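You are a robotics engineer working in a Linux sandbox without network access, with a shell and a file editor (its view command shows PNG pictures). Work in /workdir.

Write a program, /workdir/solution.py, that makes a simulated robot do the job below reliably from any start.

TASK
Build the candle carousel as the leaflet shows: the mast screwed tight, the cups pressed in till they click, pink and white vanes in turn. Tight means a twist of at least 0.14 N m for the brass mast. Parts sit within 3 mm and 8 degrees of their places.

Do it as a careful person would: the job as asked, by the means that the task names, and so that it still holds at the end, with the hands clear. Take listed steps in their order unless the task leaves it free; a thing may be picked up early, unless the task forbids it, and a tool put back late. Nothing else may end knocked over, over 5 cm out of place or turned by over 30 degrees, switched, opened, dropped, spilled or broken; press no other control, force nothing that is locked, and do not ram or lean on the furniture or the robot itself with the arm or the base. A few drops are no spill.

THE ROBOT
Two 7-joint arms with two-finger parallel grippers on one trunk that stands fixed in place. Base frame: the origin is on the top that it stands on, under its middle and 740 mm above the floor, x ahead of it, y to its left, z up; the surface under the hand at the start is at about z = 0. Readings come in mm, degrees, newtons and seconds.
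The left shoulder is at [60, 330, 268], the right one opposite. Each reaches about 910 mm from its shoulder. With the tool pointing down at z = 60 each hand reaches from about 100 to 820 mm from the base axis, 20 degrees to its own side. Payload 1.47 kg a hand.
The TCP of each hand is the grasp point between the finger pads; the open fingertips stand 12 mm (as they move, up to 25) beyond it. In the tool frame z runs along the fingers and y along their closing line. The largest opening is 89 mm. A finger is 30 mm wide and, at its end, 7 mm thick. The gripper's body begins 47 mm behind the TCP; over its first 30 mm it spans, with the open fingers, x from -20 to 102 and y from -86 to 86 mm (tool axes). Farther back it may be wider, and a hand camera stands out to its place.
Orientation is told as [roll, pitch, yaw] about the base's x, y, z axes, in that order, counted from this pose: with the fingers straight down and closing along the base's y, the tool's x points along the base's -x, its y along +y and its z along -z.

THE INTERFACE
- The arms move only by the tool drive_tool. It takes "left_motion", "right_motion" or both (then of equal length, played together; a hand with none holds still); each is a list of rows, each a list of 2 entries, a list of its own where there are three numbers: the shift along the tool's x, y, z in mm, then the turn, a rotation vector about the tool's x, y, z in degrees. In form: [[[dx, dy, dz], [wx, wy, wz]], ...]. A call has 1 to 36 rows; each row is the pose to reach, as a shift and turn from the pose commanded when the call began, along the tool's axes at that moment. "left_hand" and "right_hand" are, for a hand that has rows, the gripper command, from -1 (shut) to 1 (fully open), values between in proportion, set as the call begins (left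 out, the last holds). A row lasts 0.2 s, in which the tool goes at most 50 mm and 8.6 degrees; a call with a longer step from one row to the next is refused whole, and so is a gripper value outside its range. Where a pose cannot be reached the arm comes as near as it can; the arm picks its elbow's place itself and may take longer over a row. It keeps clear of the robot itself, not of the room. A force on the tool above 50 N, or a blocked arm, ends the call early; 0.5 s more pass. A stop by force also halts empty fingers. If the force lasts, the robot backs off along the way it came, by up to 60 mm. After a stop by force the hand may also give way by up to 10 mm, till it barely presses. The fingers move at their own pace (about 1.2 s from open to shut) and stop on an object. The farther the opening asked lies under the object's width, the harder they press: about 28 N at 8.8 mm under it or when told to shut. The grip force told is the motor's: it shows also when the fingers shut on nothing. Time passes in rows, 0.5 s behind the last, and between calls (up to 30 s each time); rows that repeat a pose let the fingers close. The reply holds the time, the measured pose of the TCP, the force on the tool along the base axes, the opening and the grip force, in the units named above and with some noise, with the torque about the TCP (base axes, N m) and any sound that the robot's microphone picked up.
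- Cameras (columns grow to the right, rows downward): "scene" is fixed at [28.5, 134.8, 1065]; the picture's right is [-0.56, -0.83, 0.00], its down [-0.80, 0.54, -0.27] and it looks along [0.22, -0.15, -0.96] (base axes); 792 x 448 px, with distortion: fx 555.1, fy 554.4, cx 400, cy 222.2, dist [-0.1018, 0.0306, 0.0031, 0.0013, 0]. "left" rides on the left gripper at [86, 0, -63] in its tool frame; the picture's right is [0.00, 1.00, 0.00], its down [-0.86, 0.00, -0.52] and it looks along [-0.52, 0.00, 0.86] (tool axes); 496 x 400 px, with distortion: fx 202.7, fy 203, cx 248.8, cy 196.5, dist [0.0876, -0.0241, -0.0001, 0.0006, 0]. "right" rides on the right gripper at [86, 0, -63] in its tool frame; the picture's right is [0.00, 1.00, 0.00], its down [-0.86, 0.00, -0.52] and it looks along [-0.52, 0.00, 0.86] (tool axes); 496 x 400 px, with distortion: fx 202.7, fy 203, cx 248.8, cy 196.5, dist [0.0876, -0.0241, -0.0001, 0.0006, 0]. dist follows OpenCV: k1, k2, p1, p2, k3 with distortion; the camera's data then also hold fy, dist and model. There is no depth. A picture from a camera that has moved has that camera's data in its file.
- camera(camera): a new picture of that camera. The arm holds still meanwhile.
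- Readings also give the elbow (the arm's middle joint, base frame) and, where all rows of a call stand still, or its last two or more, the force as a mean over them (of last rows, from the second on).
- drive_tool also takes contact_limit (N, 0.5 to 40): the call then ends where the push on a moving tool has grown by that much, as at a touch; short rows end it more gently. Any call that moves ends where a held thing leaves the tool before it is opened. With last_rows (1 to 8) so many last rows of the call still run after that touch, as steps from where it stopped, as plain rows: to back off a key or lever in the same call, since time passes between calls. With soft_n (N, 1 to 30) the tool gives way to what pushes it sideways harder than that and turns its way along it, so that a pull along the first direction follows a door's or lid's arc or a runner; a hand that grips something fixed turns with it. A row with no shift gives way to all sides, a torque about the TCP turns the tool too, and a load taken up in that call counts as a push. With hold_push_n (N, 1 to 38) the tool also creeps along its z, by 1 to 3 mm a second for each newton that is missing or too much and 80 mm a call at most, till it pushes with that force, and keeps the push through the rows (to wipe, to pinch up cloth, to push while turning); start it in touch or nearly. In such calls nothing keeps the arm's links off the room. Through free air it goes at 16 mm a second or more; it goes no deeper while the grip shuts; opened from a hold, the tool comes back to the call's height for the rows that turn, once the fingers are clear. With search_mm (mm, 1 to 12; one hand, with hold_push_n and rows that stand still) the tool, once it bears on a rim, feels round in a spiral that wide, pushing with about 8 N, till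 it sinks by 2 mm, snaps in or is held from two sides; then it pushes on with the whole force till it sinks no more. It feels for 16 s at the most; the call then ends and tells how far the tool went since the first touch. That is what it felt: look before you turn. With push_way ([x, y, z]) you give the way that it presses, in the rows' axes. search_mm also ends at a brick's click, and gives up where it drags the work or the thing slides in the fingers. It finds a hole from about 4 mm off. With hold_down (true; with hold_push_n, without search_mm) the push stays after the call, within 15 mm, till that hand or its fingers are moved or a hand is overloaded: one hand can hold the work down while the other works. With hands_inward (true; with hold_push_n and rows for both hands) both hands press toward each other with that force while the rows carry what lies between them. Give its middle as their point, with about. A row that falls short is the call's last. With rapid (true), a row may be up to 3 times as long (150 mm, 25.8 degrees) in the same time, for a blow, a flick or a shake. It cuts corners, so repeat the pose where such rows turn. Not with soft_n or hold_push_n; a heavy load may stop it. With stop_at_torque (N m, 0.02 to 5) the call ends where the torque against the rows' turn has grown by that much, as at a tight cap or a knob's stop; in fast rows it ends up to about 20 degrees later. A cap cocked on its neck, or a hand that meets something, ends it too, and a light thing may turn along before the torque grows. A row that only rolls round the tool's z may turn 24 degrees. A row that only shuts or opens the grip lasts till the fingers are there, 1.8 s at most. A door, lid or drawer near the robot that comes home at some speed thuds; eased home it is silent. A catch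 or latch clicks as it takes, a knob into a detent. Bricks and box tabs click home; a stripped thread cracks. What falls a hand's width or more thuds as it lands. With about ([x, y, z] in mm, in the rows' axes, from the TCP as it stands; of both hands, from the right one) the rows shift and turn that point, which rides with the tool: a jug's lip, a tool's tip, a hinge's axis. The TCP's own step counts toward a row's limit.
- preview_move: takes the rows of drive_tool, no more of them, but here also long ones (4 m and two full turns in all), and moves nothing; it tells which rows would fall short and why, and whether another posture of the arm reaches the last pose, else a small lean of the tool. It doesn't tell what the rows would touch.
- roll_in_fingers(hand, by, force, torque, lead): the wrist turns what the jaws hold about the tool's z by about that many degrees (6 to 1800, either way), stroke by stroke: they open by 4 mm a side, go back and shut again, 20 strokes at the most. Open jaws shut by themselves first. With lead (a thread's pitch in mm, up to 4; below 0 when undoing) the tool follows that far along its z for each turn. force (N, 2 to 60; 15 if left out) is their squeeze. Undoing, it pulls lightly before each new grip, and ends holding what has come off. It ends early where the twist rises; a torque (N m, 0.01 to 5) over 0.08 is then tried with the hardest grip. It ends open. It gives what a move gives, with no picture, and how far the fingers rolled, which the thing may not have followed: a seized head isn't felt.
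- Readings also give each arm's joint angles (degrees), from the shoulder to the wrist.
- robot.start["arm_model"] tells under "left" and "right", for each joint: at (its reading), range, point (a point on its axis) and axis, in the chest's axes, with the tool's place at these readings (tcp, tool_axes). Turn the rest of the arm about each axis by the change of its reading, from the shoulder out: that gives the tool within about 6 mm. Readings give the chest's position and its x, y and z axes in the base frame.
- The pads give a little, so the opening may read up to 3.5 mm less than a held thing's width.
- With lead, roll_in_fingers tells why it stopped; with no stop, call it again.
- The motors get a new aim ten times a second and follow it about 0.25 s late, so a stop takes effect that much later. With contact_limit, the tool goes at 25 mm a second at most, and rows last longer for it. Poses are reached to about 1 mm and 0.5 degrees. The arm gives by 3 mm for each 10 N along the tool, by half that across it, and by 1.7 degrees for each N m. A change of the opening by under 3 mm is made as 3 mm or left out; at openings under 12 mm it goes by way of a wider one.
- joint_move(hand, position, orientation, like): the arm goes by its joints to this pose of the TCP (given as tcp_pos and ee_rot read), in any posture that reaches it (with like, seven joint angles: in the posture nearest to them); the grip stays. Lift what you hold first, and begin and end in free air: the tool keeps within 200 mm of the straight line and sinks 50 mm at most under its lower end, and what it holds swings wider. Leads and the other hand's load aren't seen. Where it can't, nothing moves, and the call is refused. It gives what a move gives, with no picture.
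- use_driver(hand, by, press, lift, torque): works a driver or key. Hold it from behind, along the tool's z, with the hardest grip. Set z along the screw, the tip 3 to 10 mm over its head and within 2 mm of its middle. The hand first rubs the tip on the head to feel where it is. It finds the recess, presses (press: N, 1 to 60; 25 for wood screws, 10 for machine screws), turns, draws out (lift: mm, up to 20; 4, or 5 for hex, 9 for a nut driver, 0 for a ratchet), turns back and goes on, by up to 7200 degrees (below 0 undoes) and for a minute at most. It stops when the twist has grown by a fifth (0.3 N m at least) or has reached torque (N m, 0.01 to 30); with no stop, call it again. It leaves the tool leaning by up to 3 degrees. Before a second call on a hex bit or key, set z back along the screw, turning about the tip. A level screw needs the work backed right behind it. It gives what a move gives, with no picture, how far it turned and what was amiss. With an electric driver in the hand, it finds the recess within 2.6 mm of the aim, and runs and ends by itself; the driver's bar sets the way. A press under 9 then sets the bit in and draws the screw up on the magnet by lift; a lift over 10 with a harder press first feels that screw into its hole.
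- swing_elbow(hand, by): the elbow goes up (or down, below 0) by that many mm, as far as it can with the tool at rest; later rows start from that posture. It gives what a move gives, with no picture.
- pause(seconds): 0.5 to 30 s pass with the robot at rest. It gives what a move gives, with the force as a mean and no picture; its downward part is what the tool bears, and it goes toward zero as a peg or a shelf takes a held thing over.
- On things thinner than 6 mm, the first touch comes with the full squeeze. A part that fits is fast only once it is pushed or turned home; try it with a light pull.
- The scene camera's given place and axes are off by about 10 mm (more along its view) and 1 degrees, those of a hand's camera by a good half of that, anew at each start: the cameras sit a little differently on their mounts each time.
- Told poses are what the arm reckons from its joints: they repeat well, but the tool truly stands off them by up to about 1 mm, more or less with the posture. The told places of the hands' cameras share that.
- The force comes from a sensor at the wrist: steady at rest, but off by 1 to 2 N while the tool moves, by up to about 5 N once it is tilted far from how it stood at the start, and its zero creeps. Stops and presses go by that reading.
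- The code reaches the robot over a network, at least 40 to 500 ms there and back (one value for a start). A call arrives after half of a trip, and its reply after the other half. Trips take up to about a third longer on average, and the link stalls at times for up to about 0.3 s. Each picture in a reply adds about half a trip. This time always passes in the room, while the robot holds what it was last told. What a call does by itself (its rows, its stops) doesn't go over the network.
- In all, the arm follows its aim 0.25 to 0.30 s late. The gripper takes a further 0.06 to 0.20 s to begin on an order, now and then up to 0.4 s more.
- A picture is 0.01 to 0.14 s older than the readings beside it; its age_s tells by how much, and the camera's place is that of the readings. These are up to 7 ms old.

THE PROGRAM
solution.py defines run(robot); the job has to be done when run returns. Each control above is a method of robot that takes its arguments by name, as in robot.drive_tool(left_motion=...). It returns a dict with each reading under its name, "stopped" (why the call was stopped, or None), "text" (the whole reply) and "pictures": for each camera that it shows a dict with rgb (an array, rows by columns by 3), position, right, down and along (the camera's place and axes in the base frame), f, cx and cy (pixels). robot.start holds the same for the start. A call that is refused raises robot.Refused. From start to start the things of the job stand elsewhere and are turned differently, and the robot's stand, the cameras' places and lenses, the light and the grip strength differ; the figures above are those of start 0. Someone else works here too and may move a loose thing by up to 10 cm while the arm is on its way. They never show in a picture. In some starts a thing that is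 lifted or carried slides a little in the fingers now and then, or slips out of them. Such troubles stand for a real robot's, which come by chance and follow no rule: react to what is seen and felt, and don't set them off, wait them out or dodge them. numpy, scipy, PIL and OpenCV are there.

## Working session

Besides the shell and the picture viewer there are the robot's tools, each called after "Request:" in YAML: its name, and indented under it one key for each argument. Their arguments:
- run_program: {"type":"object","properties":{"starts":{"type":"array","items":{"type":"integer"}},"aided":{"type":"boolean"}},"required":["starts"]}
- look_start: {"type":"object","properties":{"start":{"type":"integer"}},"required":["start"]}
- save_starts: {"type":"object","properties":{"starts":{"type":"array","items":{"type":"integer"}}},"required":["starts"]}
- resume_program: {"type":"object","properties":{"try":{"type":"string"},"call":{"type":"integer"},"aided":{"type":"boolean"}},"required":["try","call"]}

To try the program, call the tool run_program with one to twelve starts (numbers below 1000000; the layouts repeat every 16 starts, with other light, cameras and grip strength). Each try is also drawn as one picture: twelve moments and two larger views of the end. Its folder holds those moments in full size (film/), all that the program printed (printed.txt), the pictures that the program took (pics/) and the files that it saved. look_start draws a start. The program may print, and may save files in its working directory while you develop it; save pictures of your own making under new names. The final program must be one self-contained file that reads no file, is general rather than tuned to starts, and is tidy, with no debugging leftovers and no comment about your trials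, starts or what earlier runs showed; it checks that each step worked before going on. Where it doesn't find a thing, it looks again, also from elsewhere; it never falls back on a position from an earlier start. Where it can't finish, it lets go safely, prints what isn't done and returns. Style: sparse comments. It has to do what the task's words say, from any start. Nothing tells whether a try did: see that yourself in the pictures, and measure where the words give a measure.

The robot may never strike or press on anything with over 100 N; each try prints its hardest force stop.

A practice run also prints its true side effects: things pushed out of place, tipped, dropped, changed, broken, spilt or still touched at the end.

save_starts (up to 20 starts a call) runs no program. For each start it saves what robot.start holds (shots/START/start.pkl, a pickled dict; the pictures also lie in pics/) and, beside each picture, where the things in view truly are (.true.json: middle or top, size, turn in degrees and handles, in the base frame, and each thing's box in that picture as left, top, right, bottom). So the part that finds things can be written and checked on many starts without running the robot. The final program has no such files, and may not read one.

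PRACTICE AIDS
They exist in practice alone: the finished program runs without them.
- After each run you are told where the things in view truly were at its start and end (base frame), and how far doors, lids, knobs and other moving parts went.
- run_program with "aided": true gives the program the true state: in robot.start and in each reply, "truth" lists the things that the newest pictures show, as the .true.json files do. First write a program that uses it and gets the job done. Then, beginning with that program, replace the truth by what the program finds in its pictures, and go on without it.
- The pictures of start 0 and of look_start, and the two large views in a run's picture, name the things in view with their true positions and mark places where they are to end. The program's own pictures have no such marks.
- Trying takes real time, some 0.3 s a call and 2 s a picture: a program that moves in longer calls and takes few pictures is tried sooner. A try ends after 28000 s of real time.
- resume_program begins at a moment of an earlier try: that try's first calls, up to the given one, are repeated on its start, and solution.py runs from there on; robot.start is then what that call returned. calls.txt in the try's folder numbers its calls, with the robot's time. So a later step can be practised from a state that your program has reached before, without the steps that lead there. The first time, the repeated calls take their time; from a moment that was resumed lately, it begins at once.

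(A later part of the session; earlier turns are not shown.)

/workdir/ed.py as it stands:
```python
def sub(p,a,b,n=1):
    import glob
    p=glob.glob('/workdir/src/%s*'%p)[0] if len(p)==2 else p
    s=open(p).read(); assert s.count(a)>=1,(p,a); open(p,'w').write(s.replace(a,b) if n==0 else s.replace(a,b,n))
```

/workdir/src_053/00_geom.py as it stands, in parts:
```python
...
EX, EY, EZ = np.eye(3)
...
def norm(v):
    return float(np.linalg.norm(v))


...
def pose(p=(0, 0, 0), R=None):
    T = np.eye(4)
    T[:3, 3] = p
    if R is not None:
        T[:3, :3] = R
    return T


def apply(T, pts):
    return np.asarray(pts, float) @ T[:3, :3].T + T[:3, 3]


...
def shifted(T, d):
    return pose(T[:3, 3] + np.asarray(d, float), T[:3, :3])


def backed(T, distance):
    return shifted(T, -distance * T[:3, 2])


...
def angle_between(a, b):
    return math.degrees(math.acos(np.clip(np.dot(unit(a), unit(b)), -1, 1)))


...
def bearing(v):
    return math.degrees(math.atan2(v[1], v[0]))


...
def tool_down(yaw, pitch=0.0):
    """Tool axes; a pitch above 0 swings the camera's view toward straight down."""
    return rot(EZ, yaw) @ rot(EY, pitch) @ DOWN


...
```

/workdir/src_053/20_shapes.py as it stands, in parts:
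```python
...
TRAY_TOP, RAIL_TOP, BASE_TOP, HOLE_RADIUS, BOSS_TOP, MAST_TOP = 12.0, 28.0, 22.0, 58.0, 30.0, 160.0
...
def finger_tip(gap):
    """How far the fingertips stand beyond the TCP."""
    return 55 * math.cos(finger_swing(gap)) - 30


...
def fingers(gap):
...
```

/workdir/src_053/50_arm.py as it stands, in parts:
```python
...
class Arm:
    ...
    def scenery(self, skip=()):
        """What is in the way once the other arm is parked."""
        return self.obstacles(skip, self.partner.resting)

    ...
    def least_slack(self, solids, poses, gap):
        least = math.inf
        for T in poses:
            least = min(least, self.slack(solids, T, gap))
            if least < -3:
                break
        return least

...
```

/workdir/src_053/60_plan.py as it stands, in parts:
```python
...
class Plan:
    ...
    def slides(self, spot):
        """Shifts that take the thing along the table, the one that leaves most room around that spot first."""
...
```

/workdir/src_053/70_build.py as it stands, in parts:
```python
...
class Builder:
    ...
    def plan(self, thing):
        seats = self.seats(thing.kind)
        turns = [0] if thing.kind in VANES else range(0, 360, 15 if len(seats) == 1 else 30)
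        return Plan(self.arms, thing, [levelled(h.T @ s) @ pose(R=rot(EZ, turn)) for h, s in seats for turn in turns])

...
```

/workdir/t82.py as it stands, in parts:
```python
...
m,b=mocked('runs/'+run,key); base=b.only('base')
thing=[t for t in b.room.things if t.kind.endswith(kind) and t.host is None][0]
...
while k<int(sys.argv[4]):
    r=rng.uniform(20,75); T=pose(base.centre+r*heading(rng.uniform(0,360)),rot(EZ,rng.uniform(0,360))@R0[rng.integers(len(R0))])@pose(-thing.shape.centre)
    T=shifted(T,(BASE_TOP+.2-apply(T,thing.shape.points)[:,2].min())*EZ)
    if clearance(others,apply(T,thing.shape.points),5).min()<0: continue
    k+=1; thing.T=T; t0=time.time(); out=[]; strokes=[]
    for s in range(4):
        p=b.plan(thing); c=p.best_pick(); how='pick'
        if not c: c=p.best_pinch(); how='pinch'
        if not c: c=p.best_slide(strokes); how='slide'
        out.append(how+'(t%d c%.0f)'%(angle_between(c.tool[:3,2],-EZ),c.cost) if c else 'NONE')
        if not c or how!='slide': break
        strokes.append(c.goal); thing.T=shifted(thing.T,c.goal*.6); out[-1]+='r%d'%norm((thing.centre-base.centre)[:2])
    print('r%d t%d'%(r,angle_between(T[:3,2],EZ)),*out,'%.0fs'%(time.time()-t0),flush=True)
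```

```bash
cd /workdir && cat src/50_arm.py
```

```text
# ---------------------------------------------------------------- moving

OPEN = 88.8
STILL = [[0, 0, 0], [0, 0, 0]]
LINK_RADII = (58, 58, 58, 64, 54, 52, 52, 52, 62, 46)
SHYNESS = 65  # how far the robot keeps one arm from the other
HEIGHTS = (0, 140, 200, 270, 340, 400, 470, 540)
Choice = collections.namedtuple("Choice", "cost tool grasp goal arm posture", defaults=(None,) * 4)


class Trouble(Exception):
    """A step did not work out."""


class Refusal(Trouble):
    """The robot did not take an order."""


class Link:
    """The robot, its newest readings, and whether a click has been heard."""

    def __init__(self, robot):
        self.robot, self.now, self.clicked = robot, robot.start, False

    def call(self, name, **options):
        try:
            reply = getattr(self.robot, name)(**options)
        except self.robot.Refused as refusal:
            raise Refusal(f"{name} was refused: {refusal}") from refusal
        if "left_tcp_pos" in reply:
            self.now = reply
        self.clicked |= "snap" in reply.get("text", "")
        return reply


class Arm:
    def __init__(self, link, room, hand):
        self.link, self.room, self.hand = link, room, hand
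        self.side = 1 if hand == "left" else -1
        self.chain, self.eye = Chain(link.now, hand), Eye()
        foot = pose(self.chain.shoulder * [1, 1, 0])
        plinth = [ring(66, z, (x, 0), 48) for x in (-28, 17) for z in (0, 65)] + [ring(64, 112)]
        self.column = Solid(Shape([Piece(np.concatenate(plinth)), turned([(62, 110), (82, 180), (82, 330)])]), foot)
        self.girth = Solid(Shape([turned([(84, 0), (84, 95)]), turned([(82, 90), (130, 170), (130, 330)])]), foot)
        self.aim, self.opening, self.partner, self.parked = self.tool, OPEN, None, False
        self.held, self.grasp, self.grip, self.barred = None, None, None, []
        view = View(link.now["pictures"][hand], self.eye, self.tool, self.gap)
        fit([], [view], reaches=(30, 30, 15, 8, 4, 2), eyes=[self.eye])
        self.mount = inv(self.tool) @ view.camera
        self.body = hand_body(self.mount)
        self.cloud = functools.lru_cache(maxsize=None)(self.make_cloud)
        self.berth = pose([330, self.side * 650, 420], tool_down(self.side * 190))
        self.home = self.chain.postures([pose([390, self.side * 230, 420], tool_down(180))])[0][0]
        self.resting = self.solids(self.berth, OPEN, self.chain.postures([self.berth])[0][0], SHYNESS)

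    @property
    def tool(self):
        return tcp_of(self.link.now, self.hand)

    @property
    def posture(self):
        return np.array(self.link.now[self.hand + "_joint angles"], float)

    @property
    def gap(self):
        return self.link.now[self.hand + "_finger_gap"]

    @property
    def meant(self):
        """The pose last aimed at, unless the tool has left it."""
        distance, angle = apart(self.aim, self.tool)
        return self.aim if distance < 3 and angle < 2 else self.tool

    @property
    def commanded(self):
        """An estimate of the pose from which the robot counts the next rows."""
        return blend(self.meant, self.tool, 0.5)

    def look(self):
        return View(self.link.call("camera", camera=self.hand)["pictures"][self.hand], self.eye, self.tool, self.gap)

    # ---- keeping clear

    def make_cloud(self, gap):
        """Points on the hand, and how much room each needs."""
        parts = [shape.points for shape in fingers(gap) + (self.body,)]
        return np.concatenate(parts), np.repeat([1.0, 3.0, 5.0], [len(p) for p in parts])

    def joints(self, q):
        """Centres of the balls that stand for the links."""
        T, places, axes = (a[0] for a in self.chain.forward(q))
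        forearm = axes[4] * np.dot(axes[4], places[3] - places[4])
        return np.array([places[0] + s * (places[2] - places[0]) for s in (0.4, 0.7, 1)] + [places[3]]
                        + [places[4] + s * forearm for s in (0.9, 0.67, 0.45, 0.22, 0)] + [apply(T, [0, 0, -235])])

    def hand_solids(self, T, gap):
        return [Solid(shape, T) for shape in fingers(round(gap)) + (self.body,)]

    def solids(self, T, gap, q, extra=0):
        links = [Solid(ball(r + extra), pose(c)) for r, c in zip(LINK_RADII, self.joints(q))]
        return self.hand_solids(T, gap) + [self.girth] + links

    def obstacles(self, skip=(), partner=None):
        other = self.partner
        things = [t for t in self.room.things if t is not self.held and t not in skip]
        if partner is None:
            partner = other.solids(other.tool, other.gap, other.posture, SHYNESS * other.parked)
        return things + self.room.trunk + partner

    def scenery(self, skip=()):
        """What is in the way once the other arm is parked."""
        return self.obstacles(skip, self.partner.resting)

    def slack(self, solids, T, gap, q=None, laden=False):
        """The least room that the hand, the links and the load have to spare."""
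        pts, need = self.cloud(round(gap))
        spare = [self.room.clearance(solids + [self.column], apply(T, pts), 20) - need]
        spare += [np.dot(apart(T, barred), [1, 1.5]) - 10 for barred in self.barred]
        if laden:
            spare.append(self.room.clearance(solids, apply(T @ inv(self.grip), self.held.shape.points), 16))
        if q is not None:
            spare.append(self.link_slack(solids, q))
        return min(s.min() for s in spare)

    def link_slack(self, solids, q):
        return (self.room.clearance(solids, self.joints(q), 88) - LINK_RADII).min()

    def least_slack(self, solids, poses, gap):
        least = math.inf
        for T in poses:
            least = min(least, self.slack(solids, T, gap))
            if least < -3:
                break
        return least

    def passable(self, solids, poses, postures, margin, ends=(0, -1)):
        """Whether a way keeps a fair margin, apart from near these ends."""
        def spare(k):
            return self.slack(solids, poses[k], self.gap, postures[k], self.held is not None)
        steps = np.diff(np.array(poses), axis=0)
        run = np.cumsum(np.append(0, np.linalg.norm(steps[:, :3] * [80, 80, 80, 1], axis=(1, 2))))
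        need = np.min([np.full(len(run), margin)] + [spare(k) + 0.05 * np.abs(run - run[k]) for k in ends], 0) - 1.5
        return all(spare(k) > need[k] for k in np.argsort(np.arange(len(poses)) % 4, kind="stable"))

    def reachable(self, choices, solids, *exits):
        """The choices that the arm reaches and can leave again by each exit, the cheapest first."""
        def crowding(T):
            return 5 * ramp(norm((T[:3, 3] - self.partner.chain.shoulder)[:2]), 300, 130)
        found = [c._replace(cost=c.cost + crowding(c.tool) + self.chain.strain(q)[0], arm=self, posture=q)
                 for c, postures in zip(choices, self.chain.postures([c.tool for c in choices])) for q in postures[:2]]
        for leave in exits:
            if found:
                before = np.array([c.posture for c in found])
                after, ok = self.chain.refine(np.array([leave(c.tool) for c in found]), before, steps=12)
                ok &= (np.abs(after - before).max(1) < 50) & (np.minimum(self.chain.margin(before), self.chain.margin(after)) > 5)
                found = sorted(itertools.compress(found, ok), key=lambda c: c.cost)
        return (c for c in found if self.link_slack(solids, c.posture) > 4)

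    # ---- driving

    def act(self, name, **options):
        """Makes a call and checks that the load is still in the fingers."""
        self.parked = False
        reply = self.link.call(name, **options)
        if self.held is not None:
            self.held.T = self.tool @ inv(self.grip)
            if self.gap < 0.6 * self.grasp.width - 0.2:
                lost, self.held = self.held, None
                self.room.things.remove(lost)
                self.room.stale = True
                raise Trouble(f"the {lost.kind} left the fingers")
        return reply

    def drive(self, rows, gap=None, **options):
        if gap is not None:
            options[self.hand + "_hand"] = float(np.clip(2 * gap / OPEN - 1, -1, 1))
        return self.act("drive_tool", **{self.hand + "_motion": rows}, **options)

    def move(self, goal, step=35, again=True, **options):
        """Goes there in a straight line; tells whether a touch ended the move."""
        poses = line(self.commanded, goal, step, min(7, step))
        for first in range(0, len(poses), 35):
            part, origin = poses[first:first + 35], self.commanded
            rows = [inv(origin) @ T for T in part + part[-1:]]
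            self.aim = part[-1]
            stopped = self.drive([[T[:3, 3].tolist(), rotvec(T[:3, :3]).tolist()] for T in rows], **options)["stopped"]
            if stopped:
                self.aim = self.tool
                if "contact_limit" in options and "as was asked" in stopped:
                    return True
                raise Trouble(f"the {self.hand} arm was stopped: {stopped}")
        if np.dot(apart(self.tool, goal), [1, 1.5]) < 6:
            return False
        if not again or apart(self.tool, goal)[0] > 15:
            self.barred.append(line(self.tool, goal, 8, 5)[0])
            raise Trouble(f"the {self.hand} arm fell short")
        self.aim = self.tool
        return self.move(goal, step, False, **options)

    def shift(self, d, step=35, **options):
        return self.move(shifted(self.meant, d), step, **options)

    def set_gap(self, gap):
        self.opening = gap
        if abs(gap - self.gap) > 2.5:
            self.drive([STILL] * 2, gap)

    def press(self, force, rows=6, **options):
        self.drive([STILL] * rows, hold_push_n=force, push_way=(-self.tool[2, :3]).tolist(), **options)
        self.aim = self.tool

    def ease(self):
        """Takes the push off the tool."""
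        for _ in range(3):
            push = self.link.now[self.hand + "_wrist_force"][2]
            if push > 5:
                self.drive([[(0.3 * push * self.tool[2, :3]).tolist(), [0, 0, 0]]] * 3)
        self.aim = self.tool

    def swing(self, posture):
        """Goes there by the joints, in short legs that keep to the arc."""
        span = np.abs(posture - self.posture).max()
        self.aim = self.chain.forward(posture)[0][0]
        angles = Rotation.from_matrix(self.aim[:3, :3] @ DOWN).as_euler("xyz", degrees=True)
        if span < 55:
            try:
                self.act("joint_move", hand=self.hand, position=self.aim[:3, 3].tolist(), orientation=angles.tolist(), like=posture.tolist())
                return
            except Refusal:
                if span < 20:
                    raise
        for leg in np.linspace(self.posture, posture, max(int(span / 45) + 2, 3))[1:]:
            self.swing(leg)

    def trace(self, corners, q):
        """Poses and postures along straight lines, or None where the arm cannot follow."""
        poses = corners[:1] + [T for a, b in zip(corners, corners[1:]) for T in line(a, b, 14, 5)]
        postures = self.chain.follow(q, poses)
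        if postures is not None and self.chain.margin(postures).min() > min(self.chain.margin(q), 6) - 1:
            return poses, postures
        return None

    def climb(self, T, height):
        """The corners of a way up from that pose that ends within easy reach."""
        out = (T[:3, 3] - 200 * T[:3, 2] - self.chain.shoulder) * [1, 1, 0]
        pull = (np.clip(norm(out), 230, 560) - norm(out)) * unit(out) * (height > 200)
        if norm(pull) < 10:
            return [T, raised(T, height)]
        return [T, raised(T, min(height, 170)), shifted(raised(T, height), pull)]

    def way_out(self, solids, T, q, height=340, margin=6):
        """Corners and last posture of a free way up, with a step aside if need be."""
        start = bearing([400, self.side * 150, 0] - T[:3, 3])
        asides = [size * heading(start + turn) + lift * EZ
                  for size, lift in ((45, 30), (100, 110)) for turn in (0, 60, -60, 120, -120, 180)]
        for aside in [np.zeros(3)] + asides:
            corners = [T] + self.climb(shifted(T, aside), height)
            way = self.trace(corners, q)
            if way and self.passable(solids, *way, margin, [0]):
                return corners, way[1][-1]
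        return None

    def can_leave(self, T, q):
        return self.way_out(self.scenery(), T, q) is not None

    def leads_on(self, solids, T, q, choice):
        """Whether the links get from there to the chosen pose."""
        way = choice and self.trace([T, choice.tool], q)
        return not choice or way and min(self.link_slack(solids, q) for q in way[1]) > 2

    def travel(self, goal, choice=None, again=True):
        """Goes there through free air (straight, over the top, or else by the joints), ready to go on to the choice."""
        postures = [choice.posture] if choice else self.chain.postures([goal])[0][:1]
        solids, lowest = self.obstacles(), min(self.tool[2, 3], goal[2, 3], 365)
        heights = [h for h in HEIGHTS if not 0 < h < lowest + 15]
        for q, (margin, leeway), height in itertools.product(postures, ((9, 28), (3, 45)), heights):
            rise, fall = self.climb(self.tool, height), self.climb(goal, height)
            halfway = self.chain.forward((self.posture + q) / 2)[0][0]
            halfway[:3, 3] = (rise[-1] + fall[-1])[:3, 3] / 2
            corners = rise + [halfway] * int(abs(q - self.posture)[6] > 100) + fall[::-1]
            way = self.trace(corners, self.posture)
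            spare = min(*self.chain.margin(np.array([self.posture, q])), 24) - 6
            near = way and np.abs(way[1][-1] - q).max() < leeway and self.chain.margin(way[1]).min() > spare
            if near and self.leads_on(solids, goal, way[1][-1], choice) and self.passable(solids, *way, margin):
                return self.glide(corners)
            ups = (self.way_out(solids, self.tool, self.posture, h, margin) for h in (height, 260, 190))
            up = height > 330 and next(filter(None, ups), ([], self.posture))
            down = up and self.way_out(solids, goal, q, height, margin)
            stops = down and self.detour(solids, up[1], down[1], margin)
            if stops:
                self.glide(up[0])
                with contextlib.suppress(Refusal):
                    for stop in stops:
                        self.swing(stop)
                    return self.glide(down[0][::-1])
        if again and abs(self.posture[2]) > 40:
            self.act("swing_elbow", hand=self.hand, by=150)
            return self.travel(goal, choice, False)
        raise Trouble(f"the {self.hand} arm finds no free way")

    def detour(self, solids, first, last, margin):
        """Postures that lead from the first to the last, by way of open space if need be."""
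        ways = [[last]]
        for k in (6, 4):
            before, after = np.append(self.home[:k], first[k:]), np.append(self.home[:k], last[k:])
            ways += [[after, last], [before, last], [before, after, last]]
        for stray in np.random.default_rng(1).normal(size=(12, 7)) * [25, 12, 10, 20, 25, 25, 25]:
            ways.append([np.clip((self.home + last) / 2 + stray, self.chain.low + 10, self.chain.high - 10), last])
        for stops in ways:
            arc = np.concatenate([np.linspace(a, b, 24) for a, b in zip([first] + stops, stops)])
            swept = list(self.chain.forward(arc)[0])
            if all(self.passable(solids, [shifted(T, -sag * EZ) for T in swept], arc, margin) for sag in (0, 40)):
                return stops
        return None

    def glide(self, corners):
        for corner in corners:
            if np.dot(apart(self.tool, corner), [1, 1.5]) > 2.5:
                self.move(corner, 40 if self.held is None else 30)

    def steer(self, goal, way, steps=2):
        """Comes in along that way in short steps, each of which takes out half of the error; tells of a touch."""
        return any(self.move(shifted(goal, -2.2 * k * way), 12, contact_limit=5) for k in range(steps, -1, -1))

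    def withdraw(self, distance, step):
        self.move(backed(self.meant, distance), step)

    def get_clear(self):
        """Draws empty fingers back, or lifts the load, till there is room around them."""
        def spare(d):
            return self.slack(solids, shifted(self.tool, d), self.gap, laden=self.held is not None)
        solids = self.obstacles()
        for _ in range(6):
            now = spare(0 * EZ)
            if now > 11:
                break
            if self.held is None:
                self.set_gap(max(self.gap, self.opening))
            ways = [EZ if self.held else -self.tool[:3, 2], EZ] + [unit(heading(a) + 0.2 * EZ) for a in range(0, 360, 45)]
            way = next((w for w in ways if min(spare(s * w) for s in (10, 20, 30)) > min(now - 3, 0)), ways[0])
            self.shift(30 * way, 5, contact_limit=8)

    def park(self):
        if not self.parked:
            self.travel(self.berth)
            self.parked = True

    # ---- looking

    def lookouts(self, turn):
        """Tool poses for pictures of this arm's half of the table; each turn gives others."""
        lanes = np.array([630, 420, 210] if self.side > 0 else [-420, -210, 0]) + (0, -90, 70)[turn % 3]
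        for x, yaw, ys in ((480, 180, lanes), (250, 70, lanes[::-1])):
            for y in ys:
                R = tool_down(self.side * (yaw + (0, 50, 25)[turn % 3]) + (y - self.side * 330) / 8, 15)
                yield pose([x, y, 360] - R @ self.mount[:3, 3], R)

    def inspect(self, point, count=2, distance=190):
        """Pictures of that place from a few sides."""
        self.partner.park()
        solids, views, taken = self.obstacles(), [], []
        choices = []
        for far, pitch, yaw in itertools.product((0, 55, 130), (0, -22), range(0, 360, 30)):
            T = pose(point, tool_down(yaw, pitch)) @ pose(-self.mount[:3, 3] - (distance + far) * self.mount[:3, 2])
            if self.slack(solids, T, self.gap, laden=self.held is not None) > 10:
                choices.append(Choice(far / 25 - pitch / 11, T))
        choices = list(self.reachable(choices, solids, lambda T: shifted(T, 60 * EZ)))
        for _ in range(count + 3):
            choices = [c for c in choices if all(apart(c.tool, T)[1] > 55 for T in taken)]
            if choices and len(views) < count:
                choice = min(choices, key=lambda c: c.cost + np.abs(c.posture - self.posture).max() / 60)
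                taken.append(choice.tool)
                if self.can_leave(choice.tool, choice.posture):
                    with contextlib.suppress(Trouble):
                        self.travel(choice.tool, choice)
                        views.append(self.look())
        return views
```

```bash
cd /workdir && cat mock.py | head -60 && cat src/40_room.py && cat src/35_find.py
```

```text
exec(open('off.py').read())
CFG={}
exec(open('devrun.py').read())
class Fake:
    def behind(self,*a): return self
class Mock:
    class Refused(Exception): pass
    def __init__(s,start,now):
        s.start=start; s.now={**start,**now}; s.ch={h:Chain(start,h) for h in HANDS}; s.width=24; s.t=0; s.swings=0
    def put(s,h,T,q):
        n=dict(s.now); n[h+'_tcp_pos']=T[:3,3].tolist(); n[h+'_ee_rot']=Rotation.from_matrix(T[:3,:3]@DOWN).as_euler('xyz',degrees=True).tolist(); n[h+'_joint angles']=list(q); n['stopped']=None; n['text']='snap stopped'; s.now=n
    def drive_tool(s,**k):
        h='left' if 'left_motion' in k else 'right'; A=tcp_of(s.now,h); q=np.array(s.now[h+'_joint angles'])
        rows=k[h+'_motion']; assert len(rows)<=36
        if 'stop_at_torque' in k: s.put(h,A,q); s.now['stopped']='torque grew'; return s.now
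        if 'contact_limit' in k and k['contact_limit']==3 and rows[-1][0][2]>0 and 0: pass
        P=[A@nudge(np.concatenate(r)) for r in rows]
        for a,b in zip([A]+P,P): d,w=apart(a,b); assert d<=50 and w<=8.6,(d,w)
        Q=s.ch[h].follow(q,[T for a,b in zip([A]+P,P) for T in line(a,b,14,5)])
        if Q is None: print('MOCK cannot follow',h,q.round(),P[-1][:3,3]); s.put(h,A,q); return s.now
        s.put(h,P[-1],Q[-1]); s.t+=len(rows)*.2+1
        if h+'_hand' in k: s.now[h+'_finger_gap']=s.width if k[h+'_hand']==-1 else (k[h+'_hand']+1)*44.4
        return s.now
    def joint_move(s,hand,position,orientation,like):
        s.swings+=1; s.put(hand,pose(position,Rotation.from_euler('xyz',orientation,degrees=True).as_matrix()@DOWN),like); return s.now
    def roll_in_fingers(s,**k): return {**s.now,'fingers rolled':1400,'stopped':'rose'}
    def swing_elbow(s,**k): print('MOCK elbow'); return s.now
def mocked(run,key='end'):
    L=pickle.load(open(run+'/log.pkl','rb')); SS=pickle.load(open(run+'/states.pkl','rb'))
    if key=='first': key=min(k for k in SS if k!='end' and SS[k]['things'])
    S=SS[key]; m=Mock(L['start'],S['now']); b=Builder(m); b.link.now=m.now; restore(b,S)
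    for a in b.arms: a.aim=a.tool
    return m,b
exec(open('why.py').read())
if __name__=='__main__' and len(sys.argv)>1:
    runs=[glob.glob('runs/'+r+'*')[0] for r in sys.argv[1].split(',')]
    MB=[mocked(r,'first') for r in runs]
    Arm.look=lambda s:Fake(); Builder.track=lambda *a:True; Builder.study_grip=lambda *a:None; Builder.follow=lambda *a:None; Builder.sighting=lambda *a:1; Builder.refit=lambda s,t,v:t
    misfit=lambda *a:0; fit=lambda *a,**k:None
    oc=Builder.close
    def close(s,arm,thing,g): s.link.robot.width=g.width; oc(s,arm,thing,g); s.link.robot.width=24
    Builder.close=close
    out=[]
    ot=Builder.take
    def take(s,t,p,v): out.append('%s:%s%g/t%.0f/c%.0f'%(t.kind[:3],p.arm.hand[0].upper(),p.grasp.width,angle_between(p.tool[:3,2],-EZ),p.cost)); ot(s,t,p,v)
    Builder.take=take
    op=Builder.pass_over
    def po(s,g,p,sec): out[-1]+='>%g'%sec.width; return op(s,g,p,sec)
    Builder.pass_over=po
    opu=Builder.put
    def pu(s,a,c):
        if a.held.kind in VANES: out[-1]+='(%s)'%('hub' if a.grip[0,0]<0 else 'out')
        opu(s,a,c)
    Builder.put=pu
    for r,(m,b) in zip(runs,MB):
        out.clear(); t0=time.time()
        try:
            while b.steps_left(): b.steps_left()[0][1]()
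        except Trouble as e:
            out.append('TROUBLE %s [%s]'%(e,'>'.join(f.name for f in traceback.extract_tb(e.__traceback__)[1:])))


# ---------------------------------------------------------------- the room

def cell_of(pts):
    return np.clip(np.round((pts[:, :2] - GRID[0, 0, :2]) / CELL).astype(int), 0, np.array(GRID.shape[:2]) - 1)


def clearance(solids, pts, reach):
    out = np.full(len(pts), reach, float)
    low, high = pts.min(0) - reach, pts.max(0) + reach
    for solid in solids:
        centre, radius = solid.centre, solid.shape.radius
        if (centre > low - radius).all() and (centre < high + radius).all():
            near = np.flatnonzero(((pts - centre) ** 2).sum(1) < (radius + reach) ** 2)
            if len(near):
                out[near] = np.minimum(out[near], solid.distance(pts[near], reach))
    return out


class Room:
    """The things that are known, and a height map of all else on the table."""

    SPREADS = np.array([0, 4, 8, 12, 20, 32, 48, 64, 88], np.float32)

    def __init__(self):
        self.things, self.stale = [], True
        self.trunk = [Solid(Shape([turned([(38, 0), (38, 900)], sides=12), turned([(62, 0), (62, 20)], sides=12)]), pose())]
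        self.tops = np.zeros(GRID.shape[:2] + self.SPREADS.shape, np.float32)
        self.mat = np.zeros(GRID.shape[:2], bool)

    def of_kind(self, *kinds):
        return [t for t in self.things if t.kind in kinds]

    def loose(self, *kinds):
        return [t for t in self.of_kind(*kinds) if t.host is None]

    def carried_by(self, host):
        return [u for t in self.things if t.host is host for u in [t] + self.carried_by(t)]

    def move(self, thing, T):
        change = T @ inv(thing.T)
        for t in [thing] + self.carried_by(thing):
            t.T = change @ t.T

    def clearance(self, solids, pts, reach):
        above = np.minimum(pts[:, 2:] - self.tops[tuple(cell_of(pts).T)], self.SPREADS).max(1)
        return np.minimum(above, clearance(solids, pts, reach))

    def map_clutter(self, views, posts):
        """Space is free where some view looks through it onto the mat, the base or a tray."""
        def votes(masks, pts):
            pixels = [v.project(pts) for v in views]
            return sum(v.shows(uv) * sample(mask, uv).astype(int) for v, mask, uv in zip(views, masks, pixels))

        free = [cv2.morphologyEx((v.score("mat") > 110).astype(np.uint8), cv2.MORPH_OPEN, np.ones((3, 3))) for v in views]
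        mat = cv2.morphologyEx((votes(free, GRID) > 1).astype(np.uint8), cv2.MORPH_OPEN, disc(16))
        self.mat = mat > 0
        if mat.any():
            cv2.fillConvexPoly(mat, cv2.convexHull(cv2.findNonZero(mat)), 1)
        for view, mask in zip(views, free):
            for thing in self.of_kind(*FLAT):
                mask |= cv2.dilate(view.draw(thing.shape.pieces, thing.T), np.ones((7, 7)))
        solid = (votes(free, GRID) == 0) & (np.maximum.accumulate(cv2.erode(mat, disc(8)), 0) > 0) & (GRID[..., 0] > 20)
        for post in posts:
            solid &= np.linalg.norm((GRID - post)[..., :2], axis=2) > 85
        known = np.zeros(solid.shape, np.uint8)
        for thing in self.of_kind(*ROUND, *VANES):
            cv2.fillConvexPoly(known, cv2.convexHull(cell_of(apply(thing.T, thing.shape.points))[:, ::-1].astype(np.int32)), 1)
        solid = cv2.morphologyEx(solid.astype(np.uint8) & (1 - cv2.dilate(known, disc(9))), cv2.MORPH_OPEN, disc(5)) > 0
        # What no view can rule out is taken to rise steeply away from the robot.
        depth = np.cumsum(solid, 0)
        limit = np.minimum(45 + 1.6 * CELL * (depth - np.maximum.accumulate(depth * ~solid, 0)), 260)
        heights = np.zeros(solid.shape, np.float32)
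        for z in np.concatenate([np.arange(0, 60, 6), np.arange(60, 260, 14)]):
            cells = np.argwhere(solid & (limit > z))
            if len(cells):
                i, j = np.resize(cells, (len(cells) // 1000 + 1, 1000, 2)).transpose(2, 0, 1)
                hidden = votes(free, GRID[i, j] + z * EZ) == 0
                heights[i[hidden], j[hidden]] = z + (6 if z < 60 else 14)
        if self.mat.any():  # a wall may stand at the mat's far edge
            heights[GRID[..., 0] > GRID[self.mat][:, 0].max() - 50] = 1000
        self.tops = np.stack([cv2.dilate(heights, disc(r)) for r in self.SPREADS], -1)


# ---------------------------------------------------------------- finding things

FLAT = ("base", "vane tray", "candle tray")
ROUND = ("hub", "mast", "deck", "cup", "candle")
VANES = ("pink vane", "white vane")
REVERSIBLE = ("deck", "cup")  # these also stand upside down
SURE = 0.48
STORED = {"mast": (TRAY_TOP, 5), "candle": (2.5, 14)}  # heights in the tray's sockets, and how far a fit may miss them
COUNTS = {"base": 1, "vane tray": 1, "candle tray": 1, "hub": 1, "mast": 1, "deck": 1, "cup": 4, "candle": 4,
          "pink vane": 3, "white vane": 3}
AREA_X, AREA_Y, CELL = (-40, 760), (-680, 940), 4.0
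GRID = np.stack(np.meshgrid(np.arange(*AREA_X, CELL), np.arange(*AREA_Y, CELL), [0.0], indexing="ij"), -1)[:, :, 0]


def disc(radius):
    size = 2 * int(radius / CELL) + 1
    return cv2.getStructuringElement(cv2.MORPH_ELLIPSE, (size, size))


def best_views(views, point, count=5):
    def remoteness(view):
        ray = view.camera[:3, 3] - point
        return norm(ray) + norm(ray[:2])
    return sorted((v for v in views if v.shows(v.project(point), 12)), key=remoteness)[:count]


def overhead(views, colour, z):
    """For each cell of the table, how well the views agree on this colour at height z."""
    pts = GRID + z * EZ
    total, weight = np.zeros(GRID.shape[:2]), np.zeros(GRID.shape[:2])
    for view in views:
        uv = view.project(pts)
        w = view.shows(uv) * ramp(unit(view.camera[:3, 3] - pts)[..., 2], 0.5, 0.75)
        total += w * sample(view.score(colour), uv) / 255
        weight += w
    return (total / np.maximum(weight, 1.3)).astype(np.float32)


def candidates(kind, views):
    """Places where a thing of this kind may lie, the likeliest first."""
    colour = SHAPES[kind].pieces[0].colour
    levels, blur = {"base": ((20,), 35), "hub": ((20, 45), 18), "deck": ((10, 24), 12), "candle": ((7, 20, 40), 3),
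                    "mast": ((12, 35), 5)}.get(kind, ((10,), 50) if kind in FLAT else ((8, 18, 30, 42), 5))
    maps = []
    for z in levels:
        seen = overhead(views, colour, z)
        if colour == "white":
            seen -= cv2.morphologyEx(cv2.morphologyEx(seen, cv2.MORPH_CLOSE, disc(8)), cv2.MORPH_OPEN, disc(22))
        maps.append(cv2.GaussianBlur(seen, (0, 0), blur / CELL))
    best, level = np.max(maps, 0), np.argmax(maps, 0)
    peaks = np.argwhere((best >= cv2.dilate(best, disc(max(18, 1.5 * blur)))) & (best > 0.22))
    peaks = sorted(map(tuple, peaks), key=lambda ij: -best[ij])
    return [GRID[ij] + levels[level[ij]] * EZ for ij in peaks]


def colour_field(views, colour, grid, others):
    """How far each grid point lies outside this colour, in mm, as a mean over the views."""
    total, weight = np.zeros(grid.shape[:3], np.float32), np.zeros(grid.shape[:3], np.float32)
    for view in views:
        taken = np.zeros_like(view.blind)
        for other in others:
            taken |= view.draw(other.shape.pieces, other.T)
        gaps = cv2.distanceTransform(((view.score(colour) < 110) | (taken > 0)).astype(np.uint8), cv2.DIST_L2, 3)
        gaps[taken > 0] = np.minimum(gaps[taken > 0], 3)
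        flat, depth = view.flatten(grid.reshape(len(grid), -1, 3))
        uv = view.pixels(flat)
        shown = view.shows(uv).reshape(weight.shape)
        total += shown * np.minimum(sample(gaps, uv) * depth / view.focal[0], 40).reshape(weight.shape)
        weight += shown
    return (total + 1.0) / (weight + 0.1)


def guesses(shape, views, near, others, upright):
    """Poses at which the shape lies inside its colours in all views, the best first; upright is -1 for upside down."""
    turns = np.array([rot(EZ, a) @ rot(EX, 180 * (upright < 0)) for a in np.linspace(0, shape.period, 48, endpoint=False)])
    if not upright:
        turns = np.concatenate([turns, Rotation.random(700 if shape.period == 360 else 200, random_state=1).as_matrix()])
    places = near + np.random.default_rng(1).normal(size=(len(turns), 3)) * shape.radius * 0.2 * [1, 1, 0.3]
    if upright:
        places[:, 2] = shape.centre[2] + (0 if shape.flat else 6)
    cell = shape.radius / 26 + 0.6
    half = np.array([1.6, 1.6, 0.2 if shape.flat else 1.15]) * shape.radius + 12
    corner = np.append((near - half)[:2], max(near[2] - half[2], -4))
    axes = [np.arange(a, b, cell, dtype=np.float32) for a, b in zip(corner, near + half + EZ * shape.centre[2])]
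    grid = np.stack(np.meshgrid(*axes, indexing="ij"), -1)
    fields = [colour_field(views, c, grid, others) for c in shape.colours]
    table = np.stack([np.stack([f] + list(np.gradient(f, cell)), -1) for f in fields])
    pts = np.concatenate([shape.probes[c] for c in shape.colours]) - shape.centre
    which = np.repeat(np.arange(len(fields)), len(pts) // len(fields))
    damping = np.diag([0.6, 0.6, 1e6 if shape.flat else 0.6] + [1e6 if upright else 0.3] * 2 + [0.3])
    for step in range(15):
        arms = pts @ turns.transpose(0, 2, 1)
        index = np.clip(np.round((arms + places[:, None] - corner) / cell).astype(int), 0, np.array(grid.shape[:3]) - 1)
        found = table[which, index[..., 0], index[..., 1], index[..., 2]]
        sunk = np.maximum(-1 - arms[..., 2] - places[:, None, 2], 0)
        miss, slope = found[..., 0] + sunk, found[..., 1:] - (sunk > 0)[..., None] * EZ
        if step < 14:
            J = np.concatenate([slope, np.cross(arms, slope) / shape.radius], 2)
            weighted = (J / (1 + miss[..., None] / (3 * cell))).transpose(0, 2, 1)
            move = -np.linalg.solve(weighted @ J + damping, weighted @ miss[..., None])[..., 0]
            places = places + move[:, :3]
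            turns = Rotation.from_rotvec(move[:, 3:] / shape.radius).as_matrix() @ turns
    poses, astray = [], np.linalg.norm((arms + places[:, None] - near)[..., :2], axis=2).min(1) / shape.radius
    for i in np.argsort(np.log1p(miss / cell).mean(1) + 3 * np.maximum(astray - 0.35, 0))[:120]:
        T = pose(places[i], turns[i]) @ pose(-shape.centre)
        if len(poses) < (10 if shape.period == 360 and not shape.flat else 4) and not any(same_pose(shape, T, p) for p in poses):
            poses.append(T)
    return poses


def same_pose(shape, A, B):
    turn = apart(A, B)[1] if shape.period == 360 else angle_between(A[:3, 2], B[:3, 2])
    if 0 < shape.period < 360:
        turn += 2 * abs(wrap(bearing(A[:3, 0]) - bearing(B[:3, 0]), shape.period))
    return norm(apply(A, shape.centre) - apply(B, shape.centre)) < 0.25 * shape.radius and turn < 24


def misfit(thing, views):
    """The share of the thing's surface points that do not show their colour."""
    wrong = [[True]]
    for view in views:
        for colour, pts in thing.shape.probes.items():
            uv = view.project(apply(thing.T, pts))
            wrong.append(sample(view.near(colour), uv[None])[0][view.shows(uv)] < 110)
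    return np.concatenate(wrong).mean()


def evidence(thing, views, others):
    """Above 0 where the views show the thing's colours at its place, below 0 where they show others."""
    votes = [np.zeros(20)]
    for view in (v.behind(others, thing) for v in views):
        for colour, pts in thing.shape.probes.items():
            uv = view.project(apply(thing.T, pts))
            votes.append(np.sign(sample(view.near(colour), uv[None])[0][view.shows(uv)] - 110.0))
    return np.concatenate(votes).mean()


def settle(thing, views, others=(), reaches=(4, 2.5, 2), loose=FREE):
    """Fits a thing whose pose is nearly known; a round thing that nearly stands is taken to stand."""
    views = [v.behind(others, thing) for v in views]
    fit([thing], views, STANDING if thing.shape.flat else loose, reaches=reaches)
    flipped = thing.kind in REVERSIBLE and thing.T[2, 2] < -0.97
    if loose is FREE and thing.kind in ROUND and (thing.T[2, 2] > 0.97 or flipped):
        R = rot(EZ, bearing(thing.T[:3, 0])) @ rot(EX, 180 * flipped)
        stood = Thing(thing.kind, pose(thing.centre, R) @ pose(-thing.shape.centre))
        fit([stood], views, UPRIGHT, reaches=(3, 2))
        if stood.quality > 0.88 * thing.quality:
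            thing.T, thing.quality = stood.T.copy(), stood.quality
            level, within = STORED.get(thing.kind, (0, 0))
            if abs(stood.T[2, 3] - level) < within:
                stood.T[2, 3] = level
                fit([stood], views, STANDING, reaches=(5, 3, 2))
                if stood.quality > 0.86 * thing.quality:
                    thing.T, thing.quality = stood.T, max(stood.quality, thing.quality)


def rotor_fits(hub, vanes, views):
    """Fits of the hub and its vanes on the mast's tip, the first from its last known turn."""
    on_tip = shifted(hub.T, apply(hub.host.T @ hub.seat, hub.shape.centre) - hub.centre)
    poses = [on_tip @ pose(R=rot(EZ, turn)) for turn in (range(0, 360, 6) if vanes else (0, -12, 12, -24, 24))]
    if vanes:
        poses[1:] = sorted(poses[1:], key=lambda T: -sum(evidence(Thing(v.kind, T @ v.seat), views, ()) for v in vanes))[:3]
    shape = rotor_shape(vanes)
    tries = [Thing("hub", T, shape) for T in poses]
    for trial in tries:
        fit([trial], views, HANGING, reaches=(9, 5, 3, 2))
    return tries


def seek(kind, views, near, others):
    """The best pose of such a thing near that place."""
    shape, ranked = SHAPES[kind], []
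    others = [t for t in others if norm(t.centre - near) < 170 and (not t.shape.flat or (t.kind, kind) == ("base", "hub"))]
    for upright in (1, -1, 0) if kind in REVERSIBLE else (1, 0):
        tries = [Thing(kind, T) for T in guesses(shape, views, near, others, upright)]
        for thing in tries:
            loose = STANDING if shape.flat else UPRIGHT if upright else FREE
            fit([thing], views, loose, reaches=(12, 8, 5, 3) if shape.flat else (6, 3))
        tries = sorted(tries, key=lambda t: -t.quality)[:4]
        for thing in tries:
            settle(thing, views, others)
        top = max(tries, key=lambda t: t.quality)
        if shape.flat:
            return min((t for t in tries if t.quality >= 0.85 * top.quality), key=lambda t: misfit(t, views))
        if upright and kind in VANES and (top.quality < 0.6 or top.T[2, 2] < 0.98 or abs(top.T[2, 3] - RAIL_TOP) > 4):
            continue
        if upright > 0 and top.quality > 0.6:
            return top
        ranked.append((top.quality + 0.15 * (upright > 0), top))
    return max(ranked, key=lambda pair: pair[0])[1]


def find(kind, views, known, count, around=None, within=0):
    """Things of this kind that are not yet known, the surest first."""
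    found = []
    places = [p for p in candidates(kind, views) if around is None or norm((p - around)[:2]) < within]
    places = places[:30 if kind in VANES else 10]
    while places and sum(t.quality > 0.66 and not any(t.clashes(u) for u in found[:k]) for k, t in enumerate(found)) < count:
        place, sure = places.pop(0), known + [t for t in found if t.quality > SURE]
        close = best_views(views, place)
        if len(close) > 1 and not any(t.kind == kind and t.covers(place) for t in sure):
            thing = seek(kind, close, place, sure)
            thing.quality *= min(1, 1.25 - misfit(thing, close))
            found.append(thing)
            if thing.quality > SURE and not thing.covers(place) and not any(thing.clashes(t) for t in sure):
                places.insert(0, place)
    kept = []
    for thing in sorted(found, key=lambda t: -t.quality):
        if thing.quality > 0.25 and not any(thing.clashes(t) for t in known + kept):
            kept.append(thing)
    return kept
```

```bash
cd /workdir && python - <<'E'
from ed import sub
sub('60','for pitch in (20, 40) for s in (1, -1)]','for pitch in (20, 40, 58) for s in (1, -1)]')
sub('60','for level in (0, TRAY_TOP) if','for level in (0, TRAY_TOP, BASE_TOP) if')
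E
sed -i 's/r=rng.uniform(20,75)/r=rng.uniform(20,float(sys.argv[5]))/' t82.py
(timeout 560 python t82.py 053_start33 cup 1 8 45 > /tmp/a.txt 2>&1 &) ; timeout 560 python t82.py 053_start33 candle 1 8 45; sleep 5; cat /tmp/a.txt
```

```text
541 [90]
r32 t90 NONE 11s
r43 t90 NONE 17s
r44 t90 slide(t0 c2)r58 pick(t42 c20) 16s
r32 t90 NONE 10s
r32 t90 NONE 6s
r26 t90 NONE 12s
r44 t90 NONE 18s
r40 t90 slide(t0 c1)r72 pick(t42 c18) 20s
365 [110, 49, 180, 0]
r32 t0 pick(t36 c40) 2s
r27 t0 NONE 21s
r30 t0 NONE 21s
r33 t0 pick(t36 c38) 4s
r27 t49 NONE 24s
r27 t179 NONE 25s
```

```bash
cd /workdir && python - <<'E'
s=open('t82.py').read()
s=s[:s.index("    k+=1; thing.T=T")]+'''    k+=1; thing.T=T; t0=time.time()
    p=b.plan(thing)
    body=apply(thing.T,thing.shape.points); spot=np.append(body.mean(0)[:2],body[:,2].max())
    sh=p.slides(spot); L=inv(base.T)
    print('r%d t%d'%(r,angle_between(T[:3,2],EZ)),'at',apply(L,thing.centre),'axis',(L@T)[:3,2],'shifts',[(int(norm(d)),int(bearing(L[:3,:3]@d))) for d in sh])
    # generic rough grasps in the room's frame
    res=[]
    for arm in b.arms:
        solids=arm.scenery(); oth=arm.scenery([thing])
        for tilt in (0,20,35,50,62):
          for yaw in range(0,360,10):
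            R=tool_down(yaw,-tilt)
            local=(body-thing.centre)@R
            for deep in (-3,3):
              for along in ((0,) if kind=='cup' else (-26,0,26)):
                c=thing.centre+along*T[:3,2]; local=(body-c)@R
                loc=local[(np.abs(local[:,0])<15)&(local[:,2]<deep+2)]
                if len(loc)<5: continue
                lo,hi=loc[:,1].min(),loc[:,1].max()
                if hi-lo>40: continue
                pt=c+R@[0,(lo+hi)/2,deep]
                G=pose(pt-R@[0,0,finger_tip(hi-lo)],R)
                low=apply(G,fingers(round(hi-lo+6))[0].points)[:,2].min()
                G=shifted(G,max(BASE_TOP+1.5-low,0)*R[:,0]/R[2,0] if tilt else 0*EZ)
                sl=arm.least_slack(solids,[backed(G,d) for d in (0,14,32,60)],hi-lo+6)
                if sl>-1: res.append((arm.hand[0],tilt,int(bearing(L[:3,:3]@R[:,2])),deep,along,round(hi-lo),round(sl,1)))
    print('   rough',len(res),sorted(res,key=lambda x:-x[-1])[:5],flush=True)
'''
open('t83.py','w').write(s)
E
(timeout 560 python t83.py 053_start33 cup 1 10 42 > /tmp/a.txt 2>&1 &) ; timeout 560 python t83.py 053_start33 candle 1 8 45; sleep 5; cat /tmp/a.txt
```

```text
541 [90]
r32 t90 at [ 28.1 -16.9  28.6] axis [-0.3 -1.   0. ] shifts [(55, -93), (55, 66), (29, -93), (55, 86), (30, 86), (30, 66)]
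   rough 0 []
r43 t90 at [-6.8 43.2 28.6] axis [ 1.  -0.1 -0. ] shifts [(55, -173), (55, -13), (30, -173), (29, -153), (30, -13), (54, -153), (30, -133), (29, -33), (30, -53)]
   rough 31 [('l', 20, -33, -3, -26, 20, np.float64(1.2)), ('r', 20, -33, -3, -26, 20, np.float64(1.2)), ('l', 35, -13, -3, -26, 14, np.float64(0.5)), ('l', 35, -53, -3, -26, 24, np.float64(0.5)), ('l', 35, -43, -3, -26, 22, np.float64(0.5))]
r44 t90 at [-16.7 -40.7  28.6] axis [ 0.8  0.6 -0. ] shifts [(29, -153), (55, -173), (54, -133), (30, -133), (54, -153), (30, -173), (55, 166), (30, 166), (29, 26)]
   rough 60 [('l', 20, 56, -3, -26, 19, np.float64(2.0)), ('r', 20, 56, -3, -26, 19, np.float64(2.0)), ('l', 20, 16, -3, -26, 18, np.float64(1.9)), ('l', 20, 36, -3, -26, 13, np.float64(1.9)), ('r', 20, 16, -3, -26, 18, np.float64(1.9))]
r32 t90 at [28.9 15.7 28.6] axis [ 0.4  0.9 -0. ] shifts [(55, 46), (55, 66), (30, 46), (30, 66), (29, -93)]
   rough 37 [('l', 20, -143, -3, 26, 17, np.float64(1.8)), ('r', 20, -143, -3, 26, 17, np.float64(1.8)), ('l', 20, -133, -3, 26, 13, np.float64(1.7)), ('r', 20, -133, -3, 26, 13, np.float64(1.7)), ('l', 20, -123, -3, 26, 10, np.float64(1.3))]
r32 t90 at [-32.3   5.3  28.6] axis [-0.4  0.9  0. ] shifts [(55, 106), (29, 106), (29, 126)]
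   rough 17 [('l', 20, -53, -3, 26, 11, np.float64(1.3)), ('r', 20, -53, -3, 26, 11, np.float64(1.3)), ('l', 35, -73, -3, 26, 10, np.float64(0.5)), ('l', 35, -63, -3, 26, 10, np.float64(0.5)), ('l', 35, -53, -3, 26, 10, np.float64(0.5))]
r26 t90 at [26.4 -5.  28.6] axis [ 0.3  1.  -0. ] shifts [(55, -73), (55, 66), (30, -73), (30, 66), (30, 46), (30, 86)]
   rough 2 [('l', 35, -123, -3, 26, 10, np.float64(0.5)), ('r', 35, -123, -3, 26, 10, np.float64(0.5))]
r44 t90 at [33.3 28.9 28.6] axis [ 1.   0.2 -0. ] shifts [(30, 46), (54, 26), (55, 46), (55, 6), (29, 26), (30, 6), (30, -13), (30, 166), (30, -173)]
   rough 27 [('l', 20, -133, -3, 26, 20, np.float64(2.0)), ('r', 20, -133, -3, 26, 20, np.float64(2.0)), ('l', 20, -153, -3, 26, 11, np.float64(1.5)), ('l', 20, -113, -3, 26, 33, np.float64(1.5)), ('r', 20, -153, -3, 26, 11, np.float64(1.5))]
r40 t90 at [ 23.6 -33.1  28.6] axis [ 0.2  1.  -0. ] shifts [(55, -73), (30, -53), (55, -53), (55, -93), (55, -33), (30, -73), (29, -93), (55, 66), (55, 86), (30, 66), (30, 86)]
   rough 5 [('l', 20, 26, -3, -26, 31, np.float64(-0.5)), ('r', 20, 26, -3, -26, 31, np.float64(-0.5)), ('l', 35, 16, -3, -26, 31, np.float64(-0.7)), ('r', 35, 16, -3, -26, 31, np.float64(-0.7)), ('r', 50, 16, -3, -26, 29, np.float64(-0.7))]
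365 [110, 49, 180, 0]
r31 t0 at [ 26.8 -16.1  35.2] axis [0. 0. 1.] shifts [(55, -93), (55, -73), (55, -53), (55, -33), (30, -73), (30, -53), (29, -33), (29, -93), (54, -153), (55, 86), (30, 86), (29, -153)]
   rough 0 []
r26 t0 at [-20.3  17.6  35.2] axis [0. 0. 1.] shifts [(55, 86), (55, 106), (55, 126), (54, 146), (55, 166), (55, 66), (29, 146), (55, -113), (55, 46), (29, 126), (30, 86), (30, 166), (29, 106), (30, 66), (30, 46)]
   rough 0 []
r29 t0 at [-28.9  -2.3  35.2] axis [0. 0. 1.] shifts [(55, -113), (55, 106), (55, -93), (55, 86), (30, -113), (29, -93), (29, 106), (30, 86), (30, -73)]
   rough 4 [('l', 50, 6, -3, 0, 29, np.float64(1.0)), ('r', 50, 6, -3, 0, 29, np.float64(1.0)), ('l', 35, 6, -3, 0, 28, np.float64(-0.9)), ('r', 35, 6, -3, 0, 28, np.float64(-0.9))]
r31 t0 at [-8.5 30.7 35.2] axis [0. 0. 1.] shifts [(55, 46), (55, 66), (55, 86), (55, 106), (55, 126), (54, 146), (55, 166), (54, 26), (55, -173), (29, 106), (55, 6), (29, 126), (30, 86), (30, 66), (29, 146), (30, 166), (30, 46), (29, 26), (30, -173), (30, 6), (29, -153), (30, -13), (30, -133)]
   rough 2 [('l', 35, -73, 3, 0, 29, np.float64(-0.5)), ('l', 35, -73, -3, 0, 28, np.float64(-0.9))]
r26 t49 at [-23.1  13.3  34.2] axis [-0.7  0.3  0.7] shifts [(55, 106), (55, 126), (54, 146), (55, 86), (55, -113), (55, 66), (29, 106), (29, 146), (30, 86), (55, -93), (29, 126), (55, 46), (30, 66), (30, -113), (30, 46)]
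   rough 0 []
r33 t109 at [ -2.1 -33.6  35.7] axis [ 0.7  0.7 -0.3] shifts [(55, -13), (55, -173), (55, 6), (30, -13), (30, -173), (30, 6), (30, 166), (29, 26), (29, 146)]
   rough 7 [('l', 35, 96, 3, 0, 29, np.float64(0.0)), ('r', 35, 86, -3, 0, 23, np.float64(-0.0)), ('r', 35, 96, 3, 0, 29, np.float64(0.0)), ('r', 35, 86, 3, 0, 28, np.float64(-0.2)), ('l', 35, 96, -3, 0, 26, np.float64(-0.8))]
r33 t179 at [ 5.5 32.6 35.2] axis [-0. -0. -1.] shifts [(54, 26), (55, 46), (55, 66), (55, 86), (55, 106), (55, 126), (54, 146), (55, 6), (55, 166), (30, 86), (30, 66), (29, 106), (29, 26), (30, 46), (29, 146), (29, 126), (30, 6), (30, 166), (55, -173), (30, -13), (30, -173), (29, -33), (29, -153)]
   rough 10 [('l', 35, -103, 3, 0, 29, np.float64(0.9)), ('r', 35, -103, 3, 0, 29, np.float64(0.9)), ('r', 50, -113, -3, 0, 28, np.float64(0.3)), ('r', 50, -103, -3, 0, 28, np.float64(0.3)), ('l', 35, -103, -3, 0, 29, np.float64(0.1))]
r31 t179 at [ -6.6 -30.5  35.2] axis [-0. -0. -1.] shifts [(54, -153), (55, -173), (55, -13), (29, -153), (30, -173), (55, 6), (30, -13), (30, 166), (30, 6), (29, 146)]
   rough 0 []
r38 t0 at [-23.  -30.3  35.2] axis [0. 0. 1.] shifts [(55, -173), (54, -153), (54, -133), (55, -113), (55, -93), (30, -133), (30, -113), (29, -153), (29, -93), (30, -173), (30, 166), (55, 106), (55, 6), (29, 106), (30, 6)]
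   rough 9 [('l', 20, 46, -3, 0, 27, np.float64(1.0)), ('r', 20, 46, -3, 0, 27, np.float64(1.0)), ('l', 20, 56, -3, 0, 25, np.float64(0.6)), ('r', 20, 56, -3, 0, 25, np.float64(0.6)), ('l', 35, 36, -3, 0, 28, np.float64(0.2))]
r37 t109 at [21.3 31.1 35.7] axis [-0.8 -0.5 -0.3] shifts [(55, 6), (54, 26), (55, 46), (55, 66), (55, 86), (55, 106), (55, 126), (54, 146), (30, 46), (30, 86), (30, 66), (29, 26), (30, -13), (55, 166), (29, 106), (30, 6), (29, 126), (29, 146), (55, -73), (55, -173), (30, 166), (30, -73), (30, -173)]
   rough 35 [('l', 35, -133, -3, 0, 28, np.float64(1.9)), ('r', 35, -133, -3, 0, 28, np.float64(1.9)), ('l', 20, -123, -3, 0, 26, np.float64(1.7)), ('l', 20, -123, 3, 0, 28, np.float64(1.7)), ('l', 35, -123, -3, 0, 25, np.float64(1.7))]
```

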